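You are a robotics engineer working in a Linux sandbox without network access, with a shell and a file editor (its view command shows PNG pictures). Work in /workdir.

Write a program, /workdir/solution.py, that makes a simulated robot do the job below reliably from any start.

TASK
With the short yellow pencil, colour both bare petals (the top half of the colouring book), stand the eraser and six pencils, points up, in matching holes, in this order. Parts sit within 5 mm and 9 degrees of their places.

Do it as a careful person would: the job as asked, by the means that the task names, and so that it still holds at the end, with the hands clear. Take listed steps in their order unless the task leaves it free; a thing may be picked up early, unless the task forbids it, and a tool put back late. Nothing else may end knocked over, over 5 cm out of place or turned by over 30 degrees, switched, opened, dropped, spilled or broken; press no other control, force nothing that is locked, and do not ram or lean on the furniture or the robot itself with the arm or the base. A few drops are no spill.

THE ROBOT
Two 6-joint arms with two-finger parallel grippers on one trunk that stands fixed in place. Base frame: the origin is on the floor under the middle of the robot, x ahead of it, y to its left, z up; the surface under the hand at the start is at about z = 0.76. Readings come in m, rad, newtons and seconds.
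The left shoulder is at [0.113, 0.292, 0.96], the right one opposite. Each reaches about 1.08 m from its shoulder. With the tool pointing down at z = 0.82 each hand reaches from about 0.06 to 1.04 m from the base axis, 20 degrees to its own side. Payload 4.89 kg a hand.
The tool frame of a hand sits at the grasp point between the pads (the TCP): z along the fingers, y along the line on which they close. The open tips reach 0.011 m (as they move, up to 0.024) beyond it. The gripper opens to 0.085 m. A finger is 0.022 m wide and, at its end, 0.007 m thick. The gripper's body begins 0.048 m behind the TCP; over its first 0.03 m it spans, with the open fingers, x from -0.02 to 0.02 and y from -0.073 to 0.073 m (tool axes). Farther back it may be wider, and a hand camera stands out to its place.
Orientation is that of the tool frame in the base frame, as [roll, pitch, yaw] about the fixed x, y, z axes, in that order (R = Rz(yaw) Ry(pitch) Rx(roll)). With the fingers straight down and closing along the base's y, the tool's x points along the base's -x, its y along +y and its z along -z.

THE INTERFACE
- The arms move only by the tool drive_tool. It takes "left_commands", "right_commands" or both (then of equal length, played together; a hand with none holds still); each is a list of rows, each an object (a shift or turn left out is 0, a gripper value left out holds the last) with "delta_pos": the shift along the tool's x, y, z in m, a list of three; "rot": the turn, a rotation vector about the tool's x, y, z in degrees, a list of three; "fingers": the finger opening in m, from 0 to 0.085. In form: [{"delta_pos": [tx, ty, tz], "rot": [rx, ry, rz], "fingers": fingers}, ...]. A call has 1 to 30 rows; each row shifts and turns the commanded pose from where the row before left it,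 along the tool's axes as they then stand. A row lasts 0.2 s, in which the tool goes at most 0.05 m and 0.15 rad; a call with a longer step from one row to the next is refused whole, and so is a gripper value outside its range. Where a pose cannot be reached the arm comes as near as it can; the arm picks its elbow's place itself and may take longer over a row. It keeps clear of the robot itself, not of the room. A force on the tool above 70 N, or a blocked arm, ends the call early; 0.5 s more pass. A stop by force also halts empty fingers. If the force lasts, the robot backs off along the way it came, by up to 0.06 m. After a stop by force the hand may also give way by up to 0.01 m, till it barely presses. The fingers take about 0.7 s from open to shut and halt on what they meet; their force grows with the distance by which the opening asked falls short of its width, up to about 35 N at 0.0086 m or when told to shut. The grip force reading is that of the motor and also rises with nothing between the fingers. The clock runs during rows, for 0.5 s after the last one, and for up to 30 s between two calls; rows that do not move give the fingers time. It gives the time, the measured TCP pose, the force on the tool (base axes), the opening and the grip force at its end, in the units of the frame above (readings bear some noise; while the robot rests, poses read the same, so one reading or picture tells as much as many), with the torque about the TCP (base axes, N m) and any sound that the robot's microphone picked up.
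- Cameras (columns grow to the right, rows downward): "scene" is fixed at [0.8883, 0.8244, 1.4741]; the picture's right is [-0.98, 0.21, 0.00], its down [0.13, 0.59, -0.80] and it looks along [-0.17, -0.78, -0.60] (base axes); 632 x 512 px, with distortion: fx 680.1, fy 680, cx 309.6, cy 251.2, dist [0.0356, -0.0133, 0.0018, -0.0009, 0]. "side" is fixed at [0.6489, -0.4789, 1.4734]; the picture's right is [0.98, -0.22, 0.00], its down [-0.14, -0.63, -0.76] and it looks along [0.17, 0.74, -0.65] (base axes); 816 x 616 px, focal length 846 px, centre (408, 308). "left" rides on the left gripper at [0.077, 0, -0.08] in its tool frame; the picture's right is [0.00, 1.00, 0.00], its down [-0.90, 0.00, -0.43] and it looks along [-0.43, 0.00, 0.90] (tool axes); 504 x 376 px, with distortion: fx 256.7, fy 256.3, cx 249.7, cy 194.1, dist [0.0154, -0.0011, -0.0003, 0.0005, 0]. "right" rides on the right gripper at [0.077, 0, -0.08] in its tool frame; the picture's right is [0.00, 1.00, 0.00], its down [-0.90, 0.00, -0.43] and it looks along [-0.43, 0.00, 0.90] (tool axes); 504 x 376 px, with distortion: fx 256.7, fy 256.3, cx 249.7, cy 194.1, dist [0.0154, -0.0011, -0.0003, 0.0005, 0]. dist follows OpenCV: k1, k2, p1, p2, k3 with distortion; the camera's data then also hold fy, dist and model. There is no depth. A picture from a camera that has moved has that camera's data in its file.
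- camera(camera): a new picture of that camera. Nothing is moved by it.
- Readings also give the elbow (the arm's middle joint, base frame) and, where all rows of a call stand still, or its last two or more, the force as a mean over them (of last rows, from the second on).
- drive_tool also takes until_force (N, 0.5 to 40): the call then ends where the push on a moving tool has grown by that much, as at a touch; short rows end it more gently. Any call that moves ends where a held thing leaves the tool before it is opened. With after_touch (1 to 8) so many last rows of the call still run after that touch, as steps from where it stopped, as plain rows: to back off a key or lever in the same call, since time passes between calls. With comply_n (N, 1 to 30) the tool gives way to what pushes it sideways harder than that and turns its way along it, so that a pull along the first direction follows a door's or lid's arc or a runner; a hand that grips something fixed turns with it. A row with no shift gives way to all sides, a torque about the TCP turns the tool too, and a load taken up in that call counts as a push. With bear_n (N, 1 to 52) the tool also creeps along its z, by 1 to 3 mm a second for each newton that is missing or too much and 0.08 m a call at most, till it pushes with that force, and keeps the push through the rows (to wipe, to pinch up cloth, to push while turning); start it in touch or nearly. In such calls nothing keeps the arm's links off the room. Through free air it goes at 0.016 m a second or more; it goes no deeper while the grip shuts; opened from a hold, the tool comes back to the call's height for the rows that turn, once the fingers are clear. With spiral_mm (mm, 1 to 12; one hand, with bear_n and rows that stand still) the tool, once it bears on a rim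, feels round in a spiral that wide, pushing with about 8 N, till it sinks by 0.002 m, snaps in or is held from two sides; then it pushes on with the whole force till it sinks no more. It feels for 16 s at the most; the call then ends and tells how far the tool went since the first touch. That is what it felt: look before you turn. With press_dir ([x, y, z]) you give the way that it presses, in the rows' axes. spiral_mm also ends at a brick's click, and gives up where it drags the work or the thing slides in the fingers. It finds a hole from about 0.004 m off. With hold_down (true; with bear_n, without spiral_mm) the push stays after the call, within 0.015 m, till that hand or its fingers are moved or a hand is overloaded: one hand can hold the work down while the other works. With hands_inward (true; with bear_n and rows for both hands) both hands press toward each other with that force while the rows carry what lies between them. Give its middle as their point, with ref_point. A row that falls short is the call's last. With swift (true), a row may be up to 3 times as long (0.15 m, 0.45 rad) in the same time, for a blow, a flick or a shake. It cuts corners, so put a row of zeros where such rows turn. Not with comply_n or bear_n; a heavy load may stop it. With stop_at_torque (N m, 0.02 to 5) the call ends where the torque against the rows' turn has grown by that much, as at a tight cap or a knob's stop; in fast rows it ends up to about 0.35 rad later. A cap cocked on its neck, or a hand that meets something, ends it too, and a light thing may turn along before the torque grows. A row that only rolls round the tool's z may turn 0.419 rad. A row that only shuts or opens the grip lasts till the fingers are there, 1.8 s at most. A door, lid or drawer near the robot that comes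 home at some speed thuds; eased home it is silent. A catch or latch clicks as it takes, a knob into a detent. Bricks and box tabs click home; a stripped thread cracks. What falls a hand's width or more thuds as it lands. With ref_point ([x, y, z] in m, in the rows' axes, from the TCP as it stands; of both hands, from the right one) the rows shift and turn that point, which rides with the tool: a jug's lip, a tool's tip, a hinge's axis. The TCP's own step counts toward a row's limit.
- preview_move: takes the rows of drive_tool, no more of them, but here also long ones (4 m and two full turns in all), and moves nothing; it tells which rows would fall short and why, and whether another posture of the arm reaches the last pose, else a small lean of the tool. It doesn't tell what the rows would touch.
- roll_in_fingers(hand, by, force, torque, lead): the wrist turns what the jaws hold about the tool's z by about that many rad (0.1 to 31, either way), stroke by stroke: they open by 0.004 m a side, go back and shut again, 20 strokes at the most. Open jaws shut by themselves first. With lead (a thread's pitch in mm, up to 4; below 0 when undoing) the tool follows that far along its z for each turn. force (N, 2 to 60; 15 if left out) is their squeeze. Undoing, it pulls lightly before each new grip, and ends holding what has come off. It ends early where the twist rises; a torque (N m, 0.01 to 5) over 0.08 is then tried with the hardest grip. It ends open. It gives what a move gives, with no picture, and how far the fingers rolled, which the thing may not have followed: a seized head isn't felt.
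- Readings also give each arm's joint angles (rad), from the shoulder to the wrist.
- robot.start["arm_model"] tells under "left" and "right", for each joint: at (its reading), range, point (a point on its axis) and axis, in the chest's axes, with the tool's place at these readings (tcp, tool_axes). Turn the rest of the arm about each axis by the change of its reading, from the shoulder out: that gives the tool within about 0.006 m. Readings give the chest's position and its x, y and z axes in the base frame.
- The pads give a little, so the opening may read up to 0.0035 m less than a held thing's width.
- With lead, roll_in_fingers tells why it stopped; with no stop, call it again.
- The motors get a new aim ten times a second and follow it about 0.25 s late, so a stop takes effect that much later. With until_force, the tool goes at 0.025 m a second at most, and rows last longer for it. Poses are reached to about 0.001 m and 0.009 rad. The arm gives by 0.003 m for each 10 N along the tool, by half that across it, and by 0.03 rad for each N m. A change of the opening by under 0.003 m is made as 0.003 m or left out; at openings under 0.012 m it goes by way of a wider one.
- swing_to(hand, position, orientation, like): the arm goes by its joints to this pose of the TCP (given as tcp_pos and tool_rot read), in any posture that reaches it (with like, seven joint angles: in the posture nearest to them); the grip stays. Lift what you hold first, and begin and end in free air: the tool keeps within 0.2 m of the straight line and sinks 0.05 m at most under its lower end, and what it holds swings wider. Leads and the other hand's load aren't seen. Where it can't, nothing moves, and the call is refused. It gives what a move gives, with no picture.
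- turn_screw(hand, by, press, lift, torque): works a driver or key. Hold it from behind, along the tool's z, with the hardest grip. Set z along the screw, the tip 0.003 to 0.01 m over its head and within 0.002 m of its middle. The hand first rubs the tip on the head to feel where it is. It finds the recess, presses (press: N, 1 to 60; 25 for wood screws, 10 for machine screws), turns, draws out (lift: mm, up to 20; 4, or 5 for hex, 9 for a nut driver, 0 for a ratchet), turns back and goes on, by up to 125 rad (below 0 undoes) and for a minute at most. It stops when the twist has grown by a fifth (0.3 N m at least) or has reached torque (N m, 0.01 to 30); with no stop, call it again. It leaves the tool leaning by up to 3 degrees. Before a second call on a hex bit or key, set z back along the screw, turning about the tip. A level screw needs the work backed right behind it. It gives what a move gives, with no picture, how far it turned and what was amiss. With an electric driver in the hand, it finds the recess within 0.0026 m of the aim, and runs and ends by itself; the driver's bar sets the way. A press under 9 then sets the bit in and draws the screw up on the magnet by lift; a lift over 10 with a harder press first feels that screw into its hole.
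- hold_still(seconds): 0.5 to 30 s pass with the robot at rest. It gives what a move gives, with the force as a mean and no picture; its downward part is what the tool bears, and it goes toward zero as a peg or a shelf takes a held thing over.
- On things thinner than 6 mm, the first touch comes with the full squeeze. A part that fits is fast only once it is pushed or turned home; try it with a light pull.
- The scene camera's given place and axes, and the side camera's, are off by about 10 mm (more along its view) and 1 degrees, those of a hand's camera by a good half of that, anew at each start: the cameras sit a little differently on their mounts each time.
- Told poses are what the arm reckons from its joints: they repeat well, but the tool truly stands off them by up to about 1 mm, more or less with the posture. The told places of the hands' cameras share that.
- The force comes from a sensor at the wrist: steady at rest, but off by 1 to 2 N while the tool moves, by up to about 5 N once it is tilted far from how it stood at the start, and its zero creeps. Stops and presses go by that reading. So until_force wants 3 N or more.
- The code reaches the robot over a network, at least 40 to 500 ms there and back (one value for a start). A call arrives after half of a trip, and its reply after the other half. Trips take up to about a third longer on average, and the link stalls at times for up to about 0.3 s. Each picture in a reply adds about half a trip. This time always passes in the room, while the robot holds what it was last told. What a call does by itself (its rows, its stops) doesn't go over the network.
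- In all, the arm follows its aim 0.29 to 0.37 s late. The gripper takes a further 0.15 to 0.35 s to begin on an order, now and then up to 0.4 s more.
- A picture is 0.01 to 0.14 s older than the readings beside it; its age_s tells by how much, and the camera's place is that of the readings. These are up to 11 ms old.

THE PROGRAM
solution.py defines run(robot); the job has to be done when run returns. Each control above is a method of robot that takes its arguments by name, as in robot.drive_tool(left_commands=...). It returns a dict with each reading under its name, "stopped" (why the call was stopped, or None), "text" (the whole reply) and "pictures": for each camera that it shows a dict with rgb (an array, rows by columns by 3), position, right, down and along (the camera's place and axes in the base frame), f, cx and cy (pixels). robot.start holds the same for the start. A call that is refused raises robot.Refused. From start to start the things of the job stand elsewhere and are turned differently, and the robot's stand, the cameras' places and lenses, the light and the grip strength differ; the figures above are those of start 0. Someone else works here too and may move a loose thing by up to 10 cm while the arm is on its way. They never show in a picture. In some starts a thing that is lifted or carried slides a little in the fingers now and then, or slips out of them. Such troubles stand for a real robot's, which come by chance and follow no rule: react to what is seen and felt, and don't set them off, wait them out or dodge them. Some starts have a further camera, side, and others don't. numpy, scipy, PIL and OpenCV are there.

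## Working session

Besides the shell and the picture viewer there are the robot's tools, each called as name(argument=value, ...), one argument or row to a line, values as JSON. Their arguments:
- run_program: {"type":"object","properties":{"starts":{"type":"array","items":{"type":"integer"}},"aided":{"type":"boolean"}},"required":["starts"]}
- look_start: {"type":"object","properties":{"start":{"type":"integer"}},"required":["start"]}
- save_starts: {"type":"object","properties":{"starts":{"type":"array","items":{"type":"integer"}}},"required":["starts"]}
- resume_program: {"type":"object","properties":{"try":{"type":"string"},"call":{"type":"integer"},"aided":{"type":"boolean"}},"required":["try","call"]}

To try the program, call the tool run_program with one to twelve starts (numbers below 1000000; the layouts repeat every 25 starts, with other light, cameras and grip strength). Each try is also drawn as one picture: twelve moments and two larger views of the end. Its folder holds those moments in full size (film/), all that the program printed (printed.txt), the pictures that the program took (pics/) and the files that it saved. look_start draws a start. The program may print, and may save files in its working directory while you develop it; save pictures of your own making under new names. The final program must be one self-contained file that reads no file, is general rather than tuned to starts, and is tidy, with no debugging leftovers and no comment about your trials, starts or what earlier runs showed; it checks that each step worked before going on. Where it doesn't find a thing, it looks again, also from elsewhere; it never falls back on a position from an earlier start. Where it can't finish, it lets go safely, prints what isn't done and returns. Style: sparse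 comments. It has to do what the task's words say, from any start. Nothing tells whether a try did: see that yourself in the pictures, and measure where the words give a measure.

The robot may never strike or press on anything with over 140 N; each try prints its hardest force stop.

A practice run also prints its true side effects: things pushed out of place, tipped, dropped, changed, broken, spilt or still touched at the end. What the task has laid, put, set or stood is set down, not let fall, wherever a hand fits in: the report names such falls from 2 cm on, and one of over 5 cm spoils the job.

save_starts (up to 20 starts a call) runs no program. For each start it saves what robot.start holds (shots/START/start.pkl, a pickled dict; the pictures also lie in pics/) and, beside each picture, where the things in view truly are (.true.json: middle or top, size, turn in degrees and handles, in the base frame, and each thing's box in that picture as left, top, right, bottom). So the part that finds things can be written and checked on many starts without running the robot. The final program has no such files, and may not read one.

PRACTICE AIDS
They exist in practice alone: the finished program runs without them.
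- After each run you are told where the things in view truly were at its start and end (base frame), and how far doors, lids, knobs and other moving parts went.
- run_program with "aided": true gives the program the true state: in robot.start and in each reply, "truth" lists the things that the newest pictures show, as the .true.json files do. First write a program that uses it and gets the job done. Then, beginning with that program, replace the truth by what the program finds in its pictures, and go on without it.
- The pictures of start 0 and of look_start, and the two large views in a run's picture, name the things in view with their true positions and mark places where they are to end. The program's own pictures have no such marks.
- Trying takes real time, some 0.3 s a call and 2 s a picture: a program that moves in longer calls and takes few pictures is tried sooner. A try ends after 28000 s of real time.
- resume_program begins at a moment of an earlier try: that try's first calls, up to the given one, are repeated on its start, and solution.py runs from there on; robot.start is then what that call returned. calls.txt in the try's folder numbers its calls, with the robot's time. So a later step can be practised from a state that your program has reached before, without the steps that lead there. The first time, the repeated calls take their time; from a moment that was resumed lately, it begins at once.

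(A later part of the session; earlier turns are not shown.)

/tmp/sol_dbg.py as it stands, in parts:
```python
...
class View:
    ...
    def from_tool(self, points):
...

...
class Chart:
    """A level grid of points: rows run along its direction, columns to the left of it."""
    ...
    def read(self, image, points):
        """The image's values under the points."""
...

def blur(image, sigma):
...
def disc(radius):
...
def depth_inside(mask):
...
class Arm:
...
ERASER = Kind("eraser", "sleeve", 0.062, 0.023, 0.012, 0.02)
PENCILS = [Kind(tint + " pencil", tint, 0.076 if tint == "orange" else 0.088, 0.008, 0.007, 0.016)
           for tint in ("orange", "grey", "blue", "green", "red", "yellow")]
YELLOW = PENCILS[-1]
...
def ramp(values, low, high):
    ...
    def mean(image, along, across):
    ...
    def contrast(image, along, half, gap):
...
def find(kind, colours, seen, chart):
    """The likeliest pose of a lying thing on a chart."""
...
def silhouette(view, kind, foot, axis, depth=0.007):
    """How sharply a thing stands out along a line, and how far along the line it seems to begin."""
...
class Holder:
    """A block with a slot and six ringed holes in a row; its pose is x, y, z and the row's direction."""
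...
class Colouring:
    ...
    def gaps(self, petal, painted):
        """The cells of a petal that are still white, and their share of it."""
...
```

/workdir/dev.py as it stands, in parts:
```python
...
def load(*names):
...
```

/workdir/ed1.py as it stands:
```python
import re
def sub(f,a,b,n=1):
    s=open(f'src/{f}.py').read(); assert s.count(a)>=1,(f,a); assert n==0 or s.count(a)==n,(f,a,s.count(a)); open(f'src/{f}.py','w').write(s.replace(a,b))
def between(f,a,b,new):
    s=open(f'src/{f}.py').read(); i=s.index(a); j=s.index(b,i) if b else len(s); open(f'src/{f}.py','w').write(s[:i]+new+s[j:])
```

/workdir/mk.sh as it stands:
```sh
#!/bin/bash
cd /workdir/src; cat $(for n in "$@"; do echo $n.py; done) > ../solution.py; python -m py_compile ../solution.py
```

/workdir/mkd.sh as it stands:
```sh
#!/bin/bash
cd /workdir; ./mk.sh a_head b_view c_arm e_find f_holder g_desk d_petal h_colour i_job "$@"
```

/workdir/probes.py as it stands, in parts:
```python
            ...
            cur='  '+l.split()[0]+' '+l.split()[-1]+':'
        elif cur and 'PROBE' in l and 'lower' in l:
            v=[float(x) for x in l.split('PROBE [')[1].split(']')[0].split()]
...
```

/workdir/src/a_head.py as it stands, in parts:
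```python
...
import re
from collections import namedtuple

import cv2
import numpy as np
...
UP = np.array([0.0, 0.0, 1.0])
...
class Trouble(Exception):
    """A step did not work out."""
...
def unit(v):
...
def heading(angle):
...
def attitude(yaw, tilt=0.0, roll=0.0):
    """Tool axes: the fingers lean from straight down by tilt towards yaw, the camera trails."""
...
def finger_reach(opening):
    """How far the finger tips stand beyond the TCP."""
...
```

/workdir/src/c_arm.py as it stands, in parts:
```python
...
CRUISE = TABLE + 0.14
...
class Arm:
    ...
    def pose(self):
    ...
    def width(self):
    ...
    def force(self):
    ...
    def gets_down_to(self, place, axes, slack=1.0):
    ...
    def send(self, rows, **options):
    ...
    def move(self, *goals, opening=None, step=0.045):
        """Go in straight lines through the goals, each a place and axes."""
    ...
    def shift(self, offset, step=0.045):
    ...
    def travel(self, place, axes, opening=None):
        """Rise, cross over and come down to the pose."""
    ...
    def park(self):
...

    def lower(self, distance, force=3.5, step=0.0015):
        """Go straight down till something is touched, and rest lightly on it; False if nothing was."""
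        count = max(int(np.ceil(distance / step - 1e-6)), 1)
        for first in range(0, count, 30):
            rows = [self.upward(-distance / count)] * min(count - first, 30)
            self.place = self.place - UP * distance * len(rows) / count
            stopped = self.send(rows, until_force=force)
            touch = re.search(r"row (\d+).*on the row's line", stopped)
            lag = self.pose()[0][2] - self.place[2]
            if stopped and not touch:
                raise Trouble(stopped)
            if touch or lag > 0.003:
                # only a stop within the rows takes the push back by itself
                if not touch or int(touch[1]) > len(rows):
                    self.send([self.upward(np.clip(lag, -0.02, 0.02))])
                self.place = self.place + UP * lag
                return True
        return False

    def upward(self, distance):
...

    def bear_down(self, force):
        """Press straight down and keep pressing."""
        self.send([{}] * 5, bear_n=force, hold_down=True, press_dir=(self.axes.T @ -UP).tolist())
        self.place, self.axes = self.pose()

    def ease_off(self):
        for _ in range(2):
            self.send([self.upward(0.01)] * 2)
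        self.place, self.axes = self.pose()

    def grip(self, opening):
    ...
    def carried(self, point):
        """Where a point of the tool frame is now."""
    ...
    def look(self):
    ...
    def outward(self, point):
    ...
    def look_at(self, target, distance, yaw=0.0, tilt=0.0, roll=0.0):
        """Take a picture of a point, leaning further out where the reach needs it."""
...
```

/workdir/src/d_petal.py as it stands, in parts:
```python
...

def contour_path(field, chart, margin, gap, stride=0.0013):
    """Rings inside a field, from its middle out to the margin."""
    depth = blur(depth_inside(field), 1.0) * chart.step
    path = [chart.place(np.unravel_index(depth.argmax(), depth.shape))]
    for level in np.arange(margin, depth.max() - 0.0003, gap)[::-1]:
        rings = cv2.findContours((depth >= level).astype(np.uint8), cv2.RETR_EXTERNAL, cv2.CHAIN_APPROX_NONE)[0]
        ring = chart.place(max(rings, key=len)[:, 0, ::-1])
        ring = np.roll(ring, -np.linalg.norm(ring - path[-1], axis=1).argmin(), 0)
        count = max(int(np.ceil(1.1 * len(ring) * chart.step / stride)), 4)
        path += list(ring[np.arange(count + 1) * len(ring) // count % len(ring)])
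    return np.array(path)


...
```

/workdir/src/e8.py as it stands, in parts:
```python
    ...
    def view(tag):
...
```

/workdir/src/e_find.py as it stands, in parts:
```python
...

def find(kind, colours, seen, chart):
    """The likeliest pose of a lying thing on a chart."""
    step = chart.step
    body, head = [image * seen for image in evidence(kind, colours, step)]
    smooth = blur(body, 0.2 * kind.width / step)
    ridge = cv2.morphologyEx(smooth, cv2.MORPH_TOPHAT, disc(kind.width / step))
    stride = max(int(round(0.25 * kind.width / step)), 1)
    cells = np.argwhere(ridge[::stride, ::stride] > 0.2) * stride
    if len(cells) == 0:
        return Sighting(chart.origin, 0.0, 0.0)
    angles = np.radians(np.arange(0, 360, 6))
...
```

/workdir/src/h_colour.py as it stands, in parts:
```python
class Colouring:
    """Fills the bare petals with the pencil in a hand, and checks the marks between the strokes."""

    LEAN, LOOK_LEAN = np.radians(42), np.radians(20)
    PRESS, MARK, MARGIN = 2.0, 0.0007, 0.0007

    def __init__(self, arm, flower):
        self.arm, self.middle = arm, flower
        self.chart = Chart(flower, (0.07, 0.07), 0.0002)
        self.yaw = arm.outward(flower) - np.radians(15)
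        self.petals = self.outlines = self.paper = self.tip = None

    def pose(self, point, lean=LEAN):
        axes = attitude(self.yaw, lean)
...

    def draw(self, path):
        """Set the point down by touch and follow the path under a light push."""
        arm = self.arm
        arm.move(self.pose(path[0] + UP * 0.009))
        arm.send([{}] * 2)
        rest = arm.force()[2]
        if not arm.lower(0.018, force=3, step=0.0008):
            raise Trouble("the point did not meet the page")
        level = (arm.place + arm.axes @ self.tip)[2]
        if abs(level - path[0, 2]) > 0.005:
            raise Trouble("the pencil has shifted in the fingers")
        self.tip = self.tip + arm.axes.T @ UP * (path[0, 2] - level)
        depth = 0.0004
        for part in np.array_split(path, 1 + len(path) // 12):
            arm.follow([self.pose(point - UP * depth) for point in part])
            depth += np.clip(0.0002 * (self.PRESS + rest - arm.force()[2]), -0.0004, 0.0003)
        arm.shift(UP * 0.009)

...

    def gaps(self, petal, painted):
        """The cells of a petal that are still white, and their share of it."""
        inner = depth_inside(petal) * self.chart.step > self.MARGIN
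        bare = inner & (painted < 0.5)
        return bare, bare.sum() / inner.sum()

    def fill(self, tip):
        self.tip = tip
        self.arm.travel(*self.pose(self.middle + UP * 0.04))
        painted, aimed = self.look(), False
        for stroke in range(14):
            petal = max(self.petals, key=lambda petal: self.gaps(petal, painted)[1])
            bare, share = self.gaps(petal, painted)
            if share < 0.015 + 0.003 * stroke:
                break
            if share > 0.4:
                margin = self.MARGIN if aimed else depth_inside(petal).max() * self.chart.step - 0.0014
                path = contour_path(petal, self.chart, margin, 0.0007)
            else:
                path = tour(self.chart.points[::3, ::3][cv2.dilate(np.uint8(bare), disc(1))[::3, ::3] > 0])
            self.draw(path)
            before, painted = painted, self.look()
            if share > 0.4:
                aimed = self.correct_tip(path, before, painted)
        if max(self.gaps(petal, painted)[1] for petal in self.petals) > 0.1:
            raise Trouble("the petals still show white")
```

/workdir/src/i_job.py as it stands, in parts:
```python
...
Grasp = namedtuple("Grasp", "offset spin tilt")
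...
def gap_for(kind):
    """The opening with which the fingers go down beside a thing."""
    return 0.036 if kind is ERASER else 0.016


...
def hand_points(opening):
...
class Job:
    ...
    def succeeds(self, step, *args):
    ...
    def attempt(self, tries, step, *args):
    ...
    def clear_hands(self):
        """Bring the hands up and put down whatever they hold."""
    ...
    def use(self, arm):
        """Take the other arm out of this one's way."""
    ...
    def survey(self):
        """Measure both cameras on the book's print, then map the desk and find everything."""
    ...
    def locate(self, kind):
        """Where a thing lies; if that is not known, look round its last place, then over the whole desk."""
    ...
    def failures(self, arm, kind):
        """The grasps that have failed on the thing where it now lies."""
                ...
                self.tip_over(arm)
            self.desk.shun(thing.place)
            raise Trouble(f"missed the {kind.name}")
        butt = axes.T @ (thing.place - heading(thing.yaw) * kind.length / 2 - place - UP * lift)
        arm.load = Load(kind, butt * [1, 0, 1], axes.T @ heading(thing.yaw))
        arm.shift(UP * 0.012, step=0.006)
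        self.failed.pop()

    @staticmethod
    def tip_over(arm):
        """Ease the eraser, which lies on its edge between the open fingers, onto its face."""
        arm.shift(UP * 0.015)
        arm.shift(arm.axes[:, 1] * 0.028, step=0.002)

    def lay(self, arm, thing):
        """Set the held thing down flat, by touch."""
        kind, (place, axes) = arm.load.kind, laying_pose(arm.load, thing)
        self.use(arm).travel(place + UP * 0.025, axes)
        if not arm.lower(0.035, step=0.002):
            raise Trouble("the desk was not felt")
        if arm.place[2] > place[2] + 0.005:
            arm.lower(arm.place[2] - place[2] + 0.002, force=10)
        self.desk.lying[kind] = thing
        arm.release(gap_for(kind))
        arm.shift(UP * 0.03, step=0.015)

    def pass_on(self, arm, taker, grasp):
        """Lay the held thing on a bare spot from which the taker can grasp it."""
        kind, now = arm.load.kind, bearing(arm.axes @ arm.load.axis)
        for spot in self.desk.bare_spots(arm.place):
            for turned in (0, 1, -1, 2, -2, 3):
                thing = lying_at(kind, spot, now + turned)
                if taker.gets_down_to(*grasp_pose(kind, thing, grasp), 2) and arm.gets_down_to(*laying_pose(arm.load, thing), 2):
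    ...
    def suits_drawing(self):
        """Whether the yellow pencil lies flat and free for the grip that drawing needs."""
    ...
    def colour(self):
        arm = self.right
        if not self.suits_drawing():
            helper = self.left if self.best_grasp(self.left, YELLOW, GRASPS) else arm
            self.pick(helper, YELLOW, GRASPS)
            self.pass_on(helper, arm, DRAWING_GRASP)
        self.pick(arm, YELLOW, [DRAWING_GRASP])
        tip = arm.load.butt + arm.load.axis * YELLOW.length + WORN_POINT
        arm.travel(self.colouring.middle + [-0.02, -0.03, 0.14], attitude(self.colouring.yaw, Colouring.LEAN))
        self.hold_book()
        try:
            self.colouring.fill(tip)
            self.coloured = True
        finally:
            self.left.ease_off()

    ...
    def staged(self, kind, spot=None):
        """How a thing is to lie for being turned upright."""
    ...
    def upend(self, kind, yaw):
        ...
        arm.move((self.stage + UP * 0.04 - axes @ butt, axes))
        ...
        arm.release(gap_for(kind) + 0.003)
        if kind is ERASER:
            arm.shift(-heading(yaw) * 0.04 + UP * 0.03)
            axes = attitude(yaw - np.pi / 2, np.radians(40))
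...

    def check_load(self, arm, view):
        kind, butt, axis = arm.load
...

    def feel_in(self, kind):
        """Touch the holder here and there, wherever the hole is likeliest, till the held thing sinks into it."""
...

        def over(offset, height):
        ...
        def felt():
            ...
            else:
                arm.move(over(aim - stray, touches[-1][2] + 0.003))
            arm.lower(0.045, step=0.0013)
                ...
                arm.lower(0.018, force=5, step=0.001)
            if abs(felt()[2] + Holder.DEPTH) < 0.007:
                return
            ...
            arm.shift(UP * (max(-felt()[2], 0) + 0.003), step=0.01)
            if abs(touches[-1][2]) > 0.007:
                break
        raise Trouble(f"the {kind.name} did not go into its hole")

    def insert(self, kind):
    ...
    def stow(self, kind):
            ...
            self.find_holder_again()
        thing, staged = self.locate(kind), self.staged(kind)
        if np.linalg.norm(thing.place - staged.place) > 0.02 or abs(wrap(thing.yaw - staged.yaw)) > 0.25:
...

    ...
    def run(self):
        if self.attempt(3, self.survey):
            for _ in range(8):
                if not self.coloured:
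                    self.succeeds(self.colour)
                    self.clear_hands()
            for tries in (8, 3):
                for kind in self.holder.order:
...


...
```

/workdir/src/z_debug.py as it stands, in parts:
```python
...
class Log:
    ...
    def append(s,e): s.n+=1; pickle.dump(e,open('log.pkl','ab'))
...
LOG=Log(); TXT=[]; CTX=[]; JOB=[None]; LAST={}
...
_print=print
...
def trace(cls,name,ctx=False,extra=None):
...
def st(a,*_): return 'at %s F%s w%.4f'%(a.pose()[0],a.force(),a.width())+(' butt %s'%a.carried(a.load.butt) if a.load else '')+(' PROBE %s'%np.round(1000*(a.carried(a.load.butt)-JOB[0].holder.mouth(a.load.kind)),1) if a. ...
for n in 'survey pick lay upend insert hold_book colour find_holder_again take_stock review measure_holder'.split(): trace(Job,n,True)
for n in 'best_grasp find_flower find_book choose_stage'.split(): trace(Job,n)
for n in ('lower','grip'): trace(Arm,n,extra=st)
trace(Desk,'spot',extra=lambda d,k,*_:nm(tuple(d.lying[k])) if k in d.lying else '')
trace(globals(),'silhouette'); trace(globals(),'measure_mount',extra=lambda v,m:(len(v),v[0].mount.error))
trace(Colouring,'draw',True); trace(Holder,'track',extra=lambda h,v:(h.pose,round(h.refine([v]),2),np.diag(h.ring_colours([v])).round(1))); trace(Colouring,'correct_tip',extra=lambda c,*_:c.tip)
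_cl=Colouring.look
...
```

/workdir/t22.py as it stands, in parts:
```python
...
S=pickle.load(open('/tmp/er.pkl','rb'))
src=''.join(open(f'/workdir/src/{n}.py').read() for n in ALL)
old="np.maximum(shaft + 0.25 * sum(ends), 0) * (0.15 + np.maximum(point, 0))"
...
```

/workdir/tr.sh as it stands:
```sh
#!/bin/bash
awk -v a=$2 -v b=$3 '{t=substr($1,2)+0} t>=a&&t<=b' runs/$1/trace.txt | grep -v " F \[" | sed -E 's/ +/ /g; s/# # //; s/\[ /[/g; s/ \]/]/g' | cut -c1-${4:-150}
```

```bash
cd /workdir && cat > /tmp/e.py <<'EOF'
import sys; sys.path.insert(0,'/workdir')
from ed1 import *
between('e_find','''    if kind is ERASER:
        point = contrast''','\n\ndef find(','''    fit = np.maximum(shaft + 0.25 * sum(ends), 0)
    if kind is ERASER:
        point = contrast(head, (neck + 0.003, -butt - 0.002), half - 0.002, gap + 0.002)
        return fit ** 2 * (0.3 + 0.6 * np.maximum(point, 0))
    point = contrast(head, (neck + 0.001, -butt - 0.006), 0.0018, 0.003)
    return fit * (0.15 + np.maximum(point, 0))
''')
between('c_arm','    def lower(self','    def bear_down','''    def feel(self, offset, force, step):
        """Go straight on till something is touched, and rest lightly against it; False if nothing was."""
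        count, line = max(int(np.ceil(np.linalg.norm(offset) / step - 1e-6)), 1), unit(offset)
        for first in range(0, count, 30):
            rows = [self.row(offset / count)] * min(count - first, 30)
            self.place = self.place + offset * len(rows) / count
            stopped = self.send(rows, until_force=force)
            touch = re.search(r"row (\\d+).*on the row's line", stopped)
            lag = (self.place - self.pose()[0]) @ line
            if stopped and not touch:
                raise Trouble(stopped)
            if touch or lag > 0.003:
                # only a stop within the rows takes the push back by itself
                if not touch or int(touch[1]) > len(rows):
                    self.send([self.row(-line * min(lag, 0.04))])
                self.place = self.place - line * lag
                return True
        return False

    def lower(self, distance, force=3.5, step=0.0015):
        return self.feel(-UP * distance, force, step)

    def row(self, offset):
        return {"delta_pos": (self.axes.T @ offset).tolist()}

''')
sub('c_arm','self.send([self.upward(0.01)] * 2)','self.send([self.row(UP * 0.01)] * 2)')
sub('i_job','return 0.036 if kind is ERASER else 0.016','return kind.width + 0.008')
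between('i_job','    def check_load','    def feel_in','''    @staticmethod
    def check_load(arm, view):
        """Make sure that the held thing's free end is in its place; in doubt, look from higher up."""
        kind, butt, axis = arm.load
        depth = kind.width if arm.width() < kind.thickness else kind.thickness

        def astray(view):
            seen, offset = silhouette(view, kind, view.from_tool(butt), view.tool_axes @ axis, depth)
            return seen > 0.25 and abs(offset - 0.002 * (kind is ERASER)) > 0.004

        if astray(view):
            arm.shift(UP * 0.03)
            if astray(arm.look()):
                raise Trouble(f"the {kind.name} has shifted in the fingers")
            arm.shift(-UP * 0.03)

''')
sub('i_job','arm.move(over(aim - stray, touches[-1][2] + 0.003))','arm.move(over(aim - stray, max(touches[-1][2], -0.001) + 0.003))')
sub('i_job','if abs(felt()[2] + Holder.DEPTH) < 0.007:','if -Holder.DEPTH - 0.007 < felt()[2] < -0.017:')
sub('i_job','''            if abs(touches[-1][2]) > 0.007:
                break''','''            if not -0.017 < touches[-1][2] < 0.007:
                break''')
sub('i_job','''    @staticmethod
    def tip_over(arm):''','''    def nudge(self, kind):
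        """Push askew on one end of a hemmed-in thing with the shut fingers, which swings that end clear."""
        thing, obstacles, points = self.locate(kind), self.desk.obstacles(kind), hand_points(0)
        options = []
        for arm, end, side, spin, tilt in product(self.arms, (1, -1), (1, -1), (1, -1), (0, 0.3, 0.5)):
            along, across = end * heading(thing.yaw), side * heading(thing.yaw + np.pi / 2)
            axes = attitude(thing.yaw + spin * np.pi / 2, tilt)
            tip = thing.place + along * (kind.length / 2 + 0.016) + UP * (0.002 - kind.thickness / 2)
            start = tip - axes @ [0.011 * (tilt > 0), 0, finger_reach(0)]
            push = across * 0.022 - along * 0.026
            if all(arm.gets_down_to(place, axes) for place in (start, start + push)):
                crowding = sum(self.desk.crowding(obstacles, place + points @ axes.T)
                               for place in (start, start + push, start + 2 * push))
                tried = self.failures(arm, kind).count(Grasp(end, side, 0))
                options.append((crowding + 2 * tilt + end + 8 * tried, arm, Grasp(end, side, 0), start, axes, push))
        if not options:
            raise Trouble(f"the {kind.name} is out of reach")
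        _, arm, choice, start, axes, push = min(options, key=lambda option: option[0])
        self.failed.append((arm, thing.place, choice))
        self.use(arm).travel(np.r_[start[:2], CRUISE], axes)
        arm.grip(0)
        if arm.lower(CRUISE - start[2] - 0.03, step=0.005) or arm.lower(0.03, step=0.0017):
            raise Trouble(f"no room at the end of the {kind.name}")
        arm.grip(0)
        for stage in (push * [1, 1, 0] @ heading(thing.yaw) * heading(thing.yaw) * 0.4, push):
            arm.feel(stage, 6, 0.002)
        arm.shift(-unit(push) * 0.003)
        del self.desk.lying[kind]

    @staticmethod
    def tip_over(arm):''')
sub('a_head','from collections import namedtuple\n','from collections import namedtuple\nfrom itertools import product\n')
EOF
python /tmp/e.py; grep -n "gap_for\|0.036\|0.022 if" src/i_job.py | cut -c1-140
```

```text
23:def gap_for(kind):
37:    return point - axes @ [0.011 * np.sign(grasp.tilt), 0, finger_reach(gap_for(kind))], axes
221:        thing, obstacles, points = self.desk.lying[kind], self.desk.obstacles(kind), hand_points(gap_for(kind))
254:        arm.move((np.r_[place[:2], hover], axes), opening=gap_for(kind))
266:            arm.grip(gap_for(kind))
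320:        arm.release(gap_for(kind))
370:        crowding = self.desk.crowding(self.desk.obstacles(YELLOW), place + hand_points(gap_for(YELLOW)) @ axes.T)
429:        arm.release(gap_for(kind) + 0.003)
441:            arm.grip(gap_for(kind) + 0.003)
504:        arm.release(0.022 if kind is ERASER else 0.012)
```

```bash
cd /workdir && cat > /tmp/e.py <<'EOF'
import sys; sys.path.insert(0,'/workdir')
from ed1 import *
between('i_job','    def nudge(self','''    @staticmethod
    def tip_over''','''    def free_up(self, kind):
        """Where a thing lies, after a nudge if grasps keep failing on it."""
        self.locate(kind)
        misses = sum(len(self.failures(arm, kind)) for arm in self.arms)
        if misses >= 2 + 2 * len(self.failures(None, kind)):
            self.nudge(kind)
        return self.locate(kind)

    def nudge(self, kind):
        """Push askew on one end of a hemmed-in thing with the shut fingers, which swings that end clear."""
        thing, obstacles, points = self.locate(kind), self.desk.obstacles(kind), hand_points(0)
        options = []
        for arm, end, side, spin, tilt in product(self.arms, (1, -1), (1, -1), (1, -1), (0, 0.3, 0.5)):
            along, across = end * heading(thing.yaw), side * heading(thing.yaw + np.pi / 2)
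            axes = attitude(thing.yaw + spin * np.pi / 2, tilt)
            tip = thing.place + along * (kind.length / 2 + 0.02) + UP * (0.002 - kind.thickness / 2)
            start = tip - axes @ [0.011 * (tilt > 0), 0, finger_reach(0)]
            pushes = -along * 0.012, across * 0.022 - along * 0.024
            stops = start, start + sum(pushes), start + sum(pushes) + across * 0.02
            if all(arm.gets_down_to(place, axes) for place in stops):
                cost = sum(self.desk.crowding(obstacles, place + points @ axes.T) for place in stops)
                cost += 2 * tilt + end + 8 * self.failures(None, kind).count((end, side))
                options.append((cost, arm, (end, side), start, axes, pushes))
        if not options:
            raise Trouble(f"the {kind.name} is out of reach")
        _, arm, choice, start, axes, pushes = min(options, key=lambda option: option[0])
        self.failed.append((None, thing.place, choice))
        self.use(arm).travel(np.r_[start[:2], CRUISE], axes)
        arm.grip(0)
        if arm.lower(CRUISE - start[2] - 0.03, step=0.005) or arm.lower(0.03, step=0.0017):
            raise Trouble(f"no room at the end of the {kind.name}")
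        del self.desk.lying[kind]
        any(arm.feel(push, 5, 0.002) for push in pushes)
        arm.shift(unit(pushes[0]) * -0.003)

''')
sub('i_job','thing, staged = self.locate(kind), self.staged(kind)','thing, staged = self.free_up(kind), self.staged(kind)')
sub('i_job','''        arm = self.right
        if not self.suits_drawing():''','''        arm = self.right
        self.free_up(YELLOW)
        if not self.suits_drawing():''')
sub('i_job','for tries in (8, 3):','for tries in (12, 4):')
sub('i_job','''            for _ in range(8):
                if not self.coloured:''','''            for _ in range(12):
                if not self.coloured:''')

between('d_petal','\n\ndef contour_path',None,'''

def mark_evidence(trail, before, after, chart, reach):
    """Log odds for each shift, in cells, between the point's reckoned trail and the marks that it made."""
    line = np.ones(chart.shape, np.uint8)
    cv2.polylines(line, [np.int32(np.round(chart.cell(trail)))[:, ::-1]], False, 0)
    chance = (0.02 + 0.85 * ramp(depth_inside(line) * chart.step, 0.0011, 0.0003))[reach:-reach, reach:-reach]
    white = cv2.erode(np.uint8(before < 0.25), disc(1))
    marked = ramp(after, 0.25, 0.55)
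    return sum(cv2.matchTemplate(np.float32(white * share), np.float32(np.log(odds)), cv2.TM_CCORR)
               for share, odds in ((marked, chance / 0.02), (1 - marked, (1 - chance) / 0.98))) / 20
''')
sub('h_colour','''    PRESS, MARK, MARGIN = 2.0, 0.0007, 0.0007
''','''    PRESS, MARGIN, REACH = 2.0, 0.0007, 35
    SHIFTS = Chart(np.zeros(3), (0.014, 0.014), 0.0002).points
''')
sub('h_colour','''self.paper = self.tip = None
''','''self.paper = self.tip = self.odds = None
        self.leeway = 0.0016
''')
between('h_colour','    def draw(self','    def gaps(','''    def set_down(self, point):
        """Bring the point onto the page by touch; gives the force reading without a load."""
        arm = self.arm
        arm.move(self.pose(point + UP * 0.009))
        arm.send([{}] * 2)
        rest = arm.force()[2]
        if not arm.lower(0.018, force=3, step=0.0008):
            raise Trouble("the point did not meet the page")
        error = point[2] - arm.carried(self.tip)[2]
        if abs(error) > self.leeway:
            self.leeway += 0.0004
            raise Trouble("the pencil has shifted in the fingers")
        self.tip = self.tip + arm.axes.T @ UP * error
        return rest

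    def draw(self, targets):
        """Rub the point over the targets under a light push, always on to the nearest; gives its trail."""
        arm = self.arm
        rest = self.set_down(targets[np.linalg.norm(targets - targets.mean(0), axis=1).argmin()])
        trail, lag, depth = [arm.carried(self.tip)], 0.0, 0.0004
        while len(targets):
            nearest = np.linalg.norm(targets - trail[-1], axis=1).argmin()
            aim, targets = targets[nearest] + 0.5 * lag, np.delete(targets, nearest, 0)
            arm.move(self.pose(aim - UP * depth), step=0.0013)
            trail.append(arm.carried(self.tip))
            lag = (aim - trail[-1]) * [1, 1, 0]
            depth += np.clip(0.0001 * (self.PRESS + rest - arm.force()[2]), -0.0004, 0.0002)
        arm.shift(UP * 0.009)
        return np.array(trail)

    def correct_tip(self, trail, before, after):
        """Weigh the new marks in with what is known about where the point really is."""
        evidence = mark_evidence(trail, before, after, self.chart, self.REACH)
        odds = (blur(self.odds, 0.7) + 1e-7) * np.exp(evidence - evidence.max())
        best = np.subtract(np.unravel_index(blur(odds, 1).argmax(), odds.shape), self.REACH)
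        self.odds = np.roll(odds / odds.sum(), -best, (0, 1))
        self.tip = self.tip + attitude(self.yaw, self.LEAN).T @ (best * self.chart.step @ self.chart.axes)

    def doubt(self):
        return np.sqrt(np.sum(self.odds * np.sum(self.SHIFTS ** 2, -1)))

''')
between('h_colour','    def fill(',None,'''    def plan(self, petal, bare):
        """Targets in the white part of a petal; the less sure the aim, the further from the outline."""
        depth = depth_inside(petal) * self.chart.step
        margin = min(self.MARGIN + max(self.doubt() - 0.0004, 0), depth[bare].max() - 0.0007)
        free, targets = np.uint8(bare & (depth > margin)), []
        while free.any():
            cell = np.unravel_index(np.where(free, depth, 1).argmin(), depth.shape)
            cv2.circle(free, (int(cell[1]), int(cell[0])), 3, 0, -1)
            targets.append(cell)
        return self.chart.place(targets)

    def fill(self, tip):
        self.tip, self.odds = tip, np.exp(-np.linalg.norm(self.SHIFTS, axis=-1) / 0.0007)
        self.odds /= self.odds.sum()
        self.arm.travel(*self.pose(self.middle + UP * 0.04))
        painted = self.look()
        for stroke in range(12):
            petal = max(self.petals, key=lambda petal: self.gaps(petal, painted)[1])
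            bare, share = self.gaps(petal, painted)
            if share < 0.015 + 0.005 * stroke:
                break
            trail, origin = self.draw(self.plan(petal, bare)), self.chart.origin
            before, painted = painted, self.look()
            self.correct_tip(trail + self.chart.origin - origin, before, painted)
        if max(self.gaps(petal, painted)[1] for petal in self.petals) > 0.1:
            raise Trouble("the petals still show white")
''')
sub('h_colour','trail + self.chart.origin - origin','trail')
sub('h_colour','trail, origin = self.draw(self.plan(petal, bare)), self.chart.origin','trail = self.chart.cell(self.draw(self.plan(petal, bare)))')
sub('d_petal','np.int32(np.round(chart.cell(trail)))','np.int32(np.round(trail))')
sub('z_debug',"trace(Colouring,'correct_tip',extra=lambda c,*_:c.tip)","trace(Colouring,'correct_tip',extra=lambda c,t,*_:(c.tip,round(c.doubt()*1000,2),len(t),LOG.append(('trail',t)))[:3])")
sub('z_debug',"for n in 'survey pick lay","for n in 'nudge survey pick lay")
sub('z_debug',"for n in ('lower','grip')","for n in ('feel','grip')")
EOF
python /tmp/e.py; sed -i "s/'lower' in l/'feel' in l/" probes.py; grep -n "hold_book" runs/023_start67/trace.txt runs/023_start61/trace.txt | head -3; cat > src/z_resume.py <<'EOF'
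def run(robot):
    st = pickle.load(open('/workdir/runs/023_start56/end.pkl','rb'))['start']
    class R:
        start = st; Refused = robot.Refused; drive_tool = staticmethod(robot.drive_tool); camera = staticmethod(robot.camera)
    job = JOB[0] = Job(R)
    for a in job.arms: a.reading = robot.start; a.place, a.axes = a.pose()
    job.coloured = True
    job.clear_hands(); job.survey(); job.attempt(8, job.stow, ERASER); job.left.park()
EOF
./mkd.sh z_debug z_resume
```

```text
runs/023_start67/trace.txt:34:t151   > hold_book
runs/023_start67/trace.txt:193:t432   > hold_book
runs/023_start61/trace.txt:35:t152   > hold_book
```

resume_program(
  try="023_start56",
  call=163,
  aided=true,
)

```text
start 56: the program ran to its end; ended at 528 s after 128 calls; force stops 0; side effects: none; picture: runs/027_start56/film.png
truly, at the start (base frame, m): short yellow pencil middle [0.682, -0.059, 0.763], turned 137.0 degrees; top half of the colouring book middle [0.796, -0.231, 0.764], turned to -0.0 degrees (shut 0.0, open 178.0); white eraser middle [0.835, -0.032, 0.766], turned -75.0 degrees; short red pencil middle [0.801, 0.049, 0.763], turned 179.0 degrees; short green pencil middle [0.587, -0.145, 0.763], turned -115.0 degrees; short blue pencil middle [0.7, 0.063, 0.763], turned 143.0 degrees; short grey pencil middle [0.592, -0.056, 0.763], turned 150.0 degrees; worn orange pencil middle [0.753, -0.017, 0.763], turned -177.0 degrees; rubber stamp middle [0.71, 0.39, 0.798], turned -82.0 degrees; pencil tin lid middle [0.723, 0.19, 0.778], turned to -0.0 degrees (shut 0.0, open 112.0); blue pencil tin middle [0.725, 0.19, 0.768], turned -90.0 degrees; pearl hair pin middle [0.782, -0.361, 0.763], turned -90.0 degrees; red fabric rose middle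 [0.832, -0.389, 0.783], turned -90.0 degrees; colouring book middle [0.794, -0.214, 0.761], turned -90.0 degrees; sharpener switch middle [0.742, -0.572, 0.87], slid to 0.0 (shut 0.0, open 0.016); white fabric blossom middle [0.792, -0.431, 0.769], turned -90.0 degrees
truly, at the end (base frame, m): short yellow pencil middle [0.571, -0.288, 0.763], turned 178.0 degrees; top half of the colouring book middle [0.797, -0.231, 0.764], turned to -0.0 degrees (shut 0.0, open 178.0); white eraser middle [0.914, -0.077, 0.801], turned -78.0 degrees; short red pencil middle [0.801, 0.049, 0.763], turned 179.0 degrees; short green pencil middle [0.587, -0.145, 0.763], turned -115.0 degrees; short blue pencil middle [0.7, 0.063, 0.763], turned 143.0 degrees; short grey pencil middle [0.592, -0.056, 0.763], turned 150.0 degrees; worn orange pencil middle [0.753, -0.017, 0.763], turned -177.0 degrees; sharpener switch middle [0.742, -0.572, 0.87], slid to 0.0 (shut 0.0, open 0.016); electric pencil sharpener middle [0.715, -0.58, 0.812], turned -90.0 degrees; shavings drawer middle [0.697, -0.58, 0.784], slid to 0.0 (shut 0.0, open 0.042); pearl hair pin middle [0.693, -0.452, 0.763], turned -20.0 degrees; rubber stamp middle [0.71, 0.39, 0.798], turned -82.0 degrees
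truly, parts that move: top half of the colouring book turns from 0 (shut) to 178 (open) degrees: -0 at the start, -0 to -0 on the way, -0 at the end; pencil tin lid turns from 0 (shut) to 112 (open) degrees: -0 at the start, -0 to -0 on the way, -0 at the end; sharpener switch slides from 0 (shut) to 16 (open) mm: 0 at the start, 0 to 0 on the way, 0 at the end; shavings drawer slides from 0 (shut) to 42 (open) mm: 0 at the start, 0 to 0 on the way, 0 at the end
```

```bash
cd /workdir && ./tr.sh 027_start56 400 470 110 | grep -E "best|TRUE|feel|grip" | head -8; python - <<'EOF'
s=open('src/z_resume.py').read()
s=s[:s.index("job.attempt(8")]+'''pass
    def truth(kind):
        v=job.left.look_at(job.last_seen[kind],0.27,job.left.outward(job.last_seen[kind]))
        for t in robot.camera(camera='left')['truth']:
            if kind.name in t['name']: return t['centre'],t['yaw'],t['tilt']
    for kind in [ERASER]+PENCILS[:1]+PENCILS[4:5]+[ERASER]:
        job.locate(kind); job.use(job.left); a=truth(kind); ok=job.succeeds(job.nudge,kind); job.clear_hands(); job.use(job.left)
        _print(kind.name,ok,job.failed[-1][2],a,truth(kind))
'''
open('src/z_resume.py','w').write(s)
EOF
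./mkd.sh z_debug z_resume
```

```text
t407 TRUE [0.86, -0.065, 0.766] yaw -78.0 tilt 0 [0.76, 0.772] view 30
t407 best_grasp right sleeve -> G(0.000,180,0) 
t410 TRUE [0.86, -0.065, 0.766] yaw -78.0 tilt 0 [0.76, 0.772] view 31
t417 feel right [-0. -0. -0.0865] 3.5000 0.0050 -> False at [0.8578 -0.0612 0.8118] F[0.7 -0.4 0.2] w0.0309
t421 feel right [-0. -0. -0.04] 3.5000 0.0017 -> True at [0.8578 -0.0616 0.7831] F[0.1 -0.2 0.2] w0.0309
t423 grip right 0 -> 0.0207 at [0.8585 -0.061 0.7842] F[0.9 -0.1 0.3] w0.0207
t433 feel right [-0. -0. -0.035] 3.5000 0.0020 -> True at [0.5686 0.0668 0.7843] F[0.7 0. -0.1] w0.0207 butt [
t434 grip right 0.0310 -> 0.0309 at [0.5686 0.0668 0.7843] F[0.8 0.1 -0.1] w0.0309
```

resume_program(
  try="023_start56",
  call=163,
  aided=true,
)

```text
start 56: the program ran to its end; ended at 513 s after 121 calls; force stops 0; side effects: none; picture: runs/028_start56/film.png
truly, at the start (base frame, m): short yellow pencil middle [0.682, -0.059, 0.763], turned 137.0 degrees; top half of the colouring book middle [0.796, -0.231, 0.764], turned to -0.0 degrees (shut 0.0, open 178.0); white eraser middle [0.835, -0.032, 0.766], turned -75.0 degrees; short red pencil middle [0.801, 0.049, 0.763], turned 179.0 degrees; short green pencil middle [0.587, -0.145, 0.763], turned -115.0 degrees; short blue pencil middle [0.7, 0.063, 0.763], turned 143.0 degrees; short grey pencil middle [0.592, -0.056, 0.763], turned 150.0 degrees; worn orange pencil middle [0.753, -0.017, 0.763], turned -177.0 degrees; rubber stamp middle [0.71, 0.39, 0.798], turned -82.0 degrees; pencil tin lid middle [0.723, 0.19, 0.778], turned to -0.0 degrees (shut 0.0, open 112.0); blue pencil tin middle [0.725, 0.19, 0.768], turned -90.0 degrees; pearl hair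 pin middle [0.782, -0.361, 0.763], turned -90.0 degrees; red fabric rose middle [0.832, -0.389, 0.783], turned -90.0 degrees; colouring book middle [0.794, -0.214, 0.761], turned -90.0 degrees; sharpener switch middle [0.742, -0.572, 0.87], slid to 0.0 (shut 0.0, open 0.016); white fabric blossom middle [0.792, -0.431, 0.769], turned -90.0 degrees
truly, at the end (base frame, m): short yellow pencil middle [0.571, -0.288, 0.763], turned 178.0 degrees; top half of the colouring book middle [0.797, -0.231, 0.764], turned to -0.0 degrees (shut 0.0, open 178.0); white eraser middle [0.86, -0.065, 0.766], turned -79.0 degrees; short red pencil middle [0.78, 0.047, 0.763], turned 173.0 degrees; short green pencil middle [0.587, -0.145, 0.763], turned -115.0 degrees; short blue pencil middle [0.7, 0.063, 0.763], turned 143.0 degrees; short grey pencil middle [0.592, -0.056, 0.763], turned 150.0 degrees; worn orange pencil middle [0.753, -0.017, 0.763], turned -177.0 degrees; pencil stand middle [0.912, -0.017, 0.779], turned -90.0 degrees; white rose arrangement middle [0.878, -0.152, 0.807], turned -90.0 degrees; pink daisy tin middle [0.887, -0.152, 0.792], turned -90.0 degrees; pencil shaving middle [0.876, 0.115, 0.767], turned 120.0 degrees; pencil shaving middle [0.895, 0.106, 0.767], turned -90.0 degrees; white dish middle [0.89, 0.12, 0.774], turned -90.0 degrees; pencil shaving middle [0.904, 0.124, 0.767], turned -20.0 degrees; pencil shaving middle [0.885, 0.134, 0.767], turned 50.0 degrees
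truly, parts that move: top half of the colouring book turns from 0 (shut) to 178 (open) degrees: -0 at the start, -0 to -0 on the way, -0 at the end; pencil tin lid turns from 0 (shut) to 112 (open) degrees: -0 at the start, -0 to -0 on the way, -0 at the end; sharpener switch slides from 0 (shut) to 16 (open) mm: 0 at the start, 0 to 0 on the way, 0 at the end; shavings drawer slides from 0 (shut) to 42 (open) mm: 0 at the start, 0 to 0 on the way, 0 at the end
t418 PRINT nudge: no room at the end of the eraser
eraser False (-1, 1) ([0.86, -0.065, 0.766], -78.0, 0) ([0.86, -0.065, 0.766], -79.0, 0)
orange pencil True (1, -1) ([0.753, -0.017, 0.763], -177.0, 0) ([0.753, -0.017, 0.763], -177.0, 0)
red pencil True (-1, 1) ([0.801, 0.049, 0.763], 179.0, 0) ([0.78, 0.047, 0.763], 173.0, 0)
t502 PRINT nudge: no room at the end of the eraser
eraser False (-1, 1) ([0.86, -0.065, 0.766], -79.0, 0) ([0.86, -0.065, 0.766], -79.0, 0)
```

```bash
cd /workdir; ls; wc -l src/*; cat mkd.sh; cat tr.sh
```

```text
__pycache__
cal0.txt
dev.py
ed.py
ed1.py
mk.sh
mkd.sh
paint.py
pics
probes.py
pseq.py
runs
shots
solution.py
src
start0
t1.py
t10.py
t11.py
t12.py
t13.py
t14.py
t15.py
t16.py
t17.py
t18.py
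t19.py
t2.py
t20.py
t21.py
t22.py
t3.py
t4.py
t5.py
t6.py
t7.py
t8.py
t9.py
tr.sh
v
    80 src/a_head.py
   205 src/b_view.py
   207 src/c_arm.py
    53 src/d_petal.py
    61 src/e10.py
    37 src/e11.py
    13 src/e12.py
    28 src/e2.py
    20 src/e3.py
    18 src/e4.py
    37 src/e5.py
    71 src/e6.py
    37 src/e7.py
    46 src/e8.py
    61 src/e9.py
   135 src/e_find.py
    43 src/explib.py
   124 src/f_holder.py
   112 src/g_desk.py
   126 src/h_colour.py
   561 src/i_job.py
    61 src/keep_e10.py
    20 src/xlib.py
    71 src/z_debug.py
    15 src/z_resume.py
  2242 total
#!/bin/bash
cd /workdir; ./mk.sh a_head b_view c_arm e_find f_holder g_desk d_petal h_colour i_job "$@"
#!/bin/bash
awk -v a=$2 -v b=$3 '{t=substr($1,2)+0} t>=a&&t<=b' runs/$1/trace.txt | grep -v " F \[" | sed -E 's/ +/ /g; s/# # //; s/\[ /[/g; s/ \]/]/g' | cut -c1-${4:-150}
```

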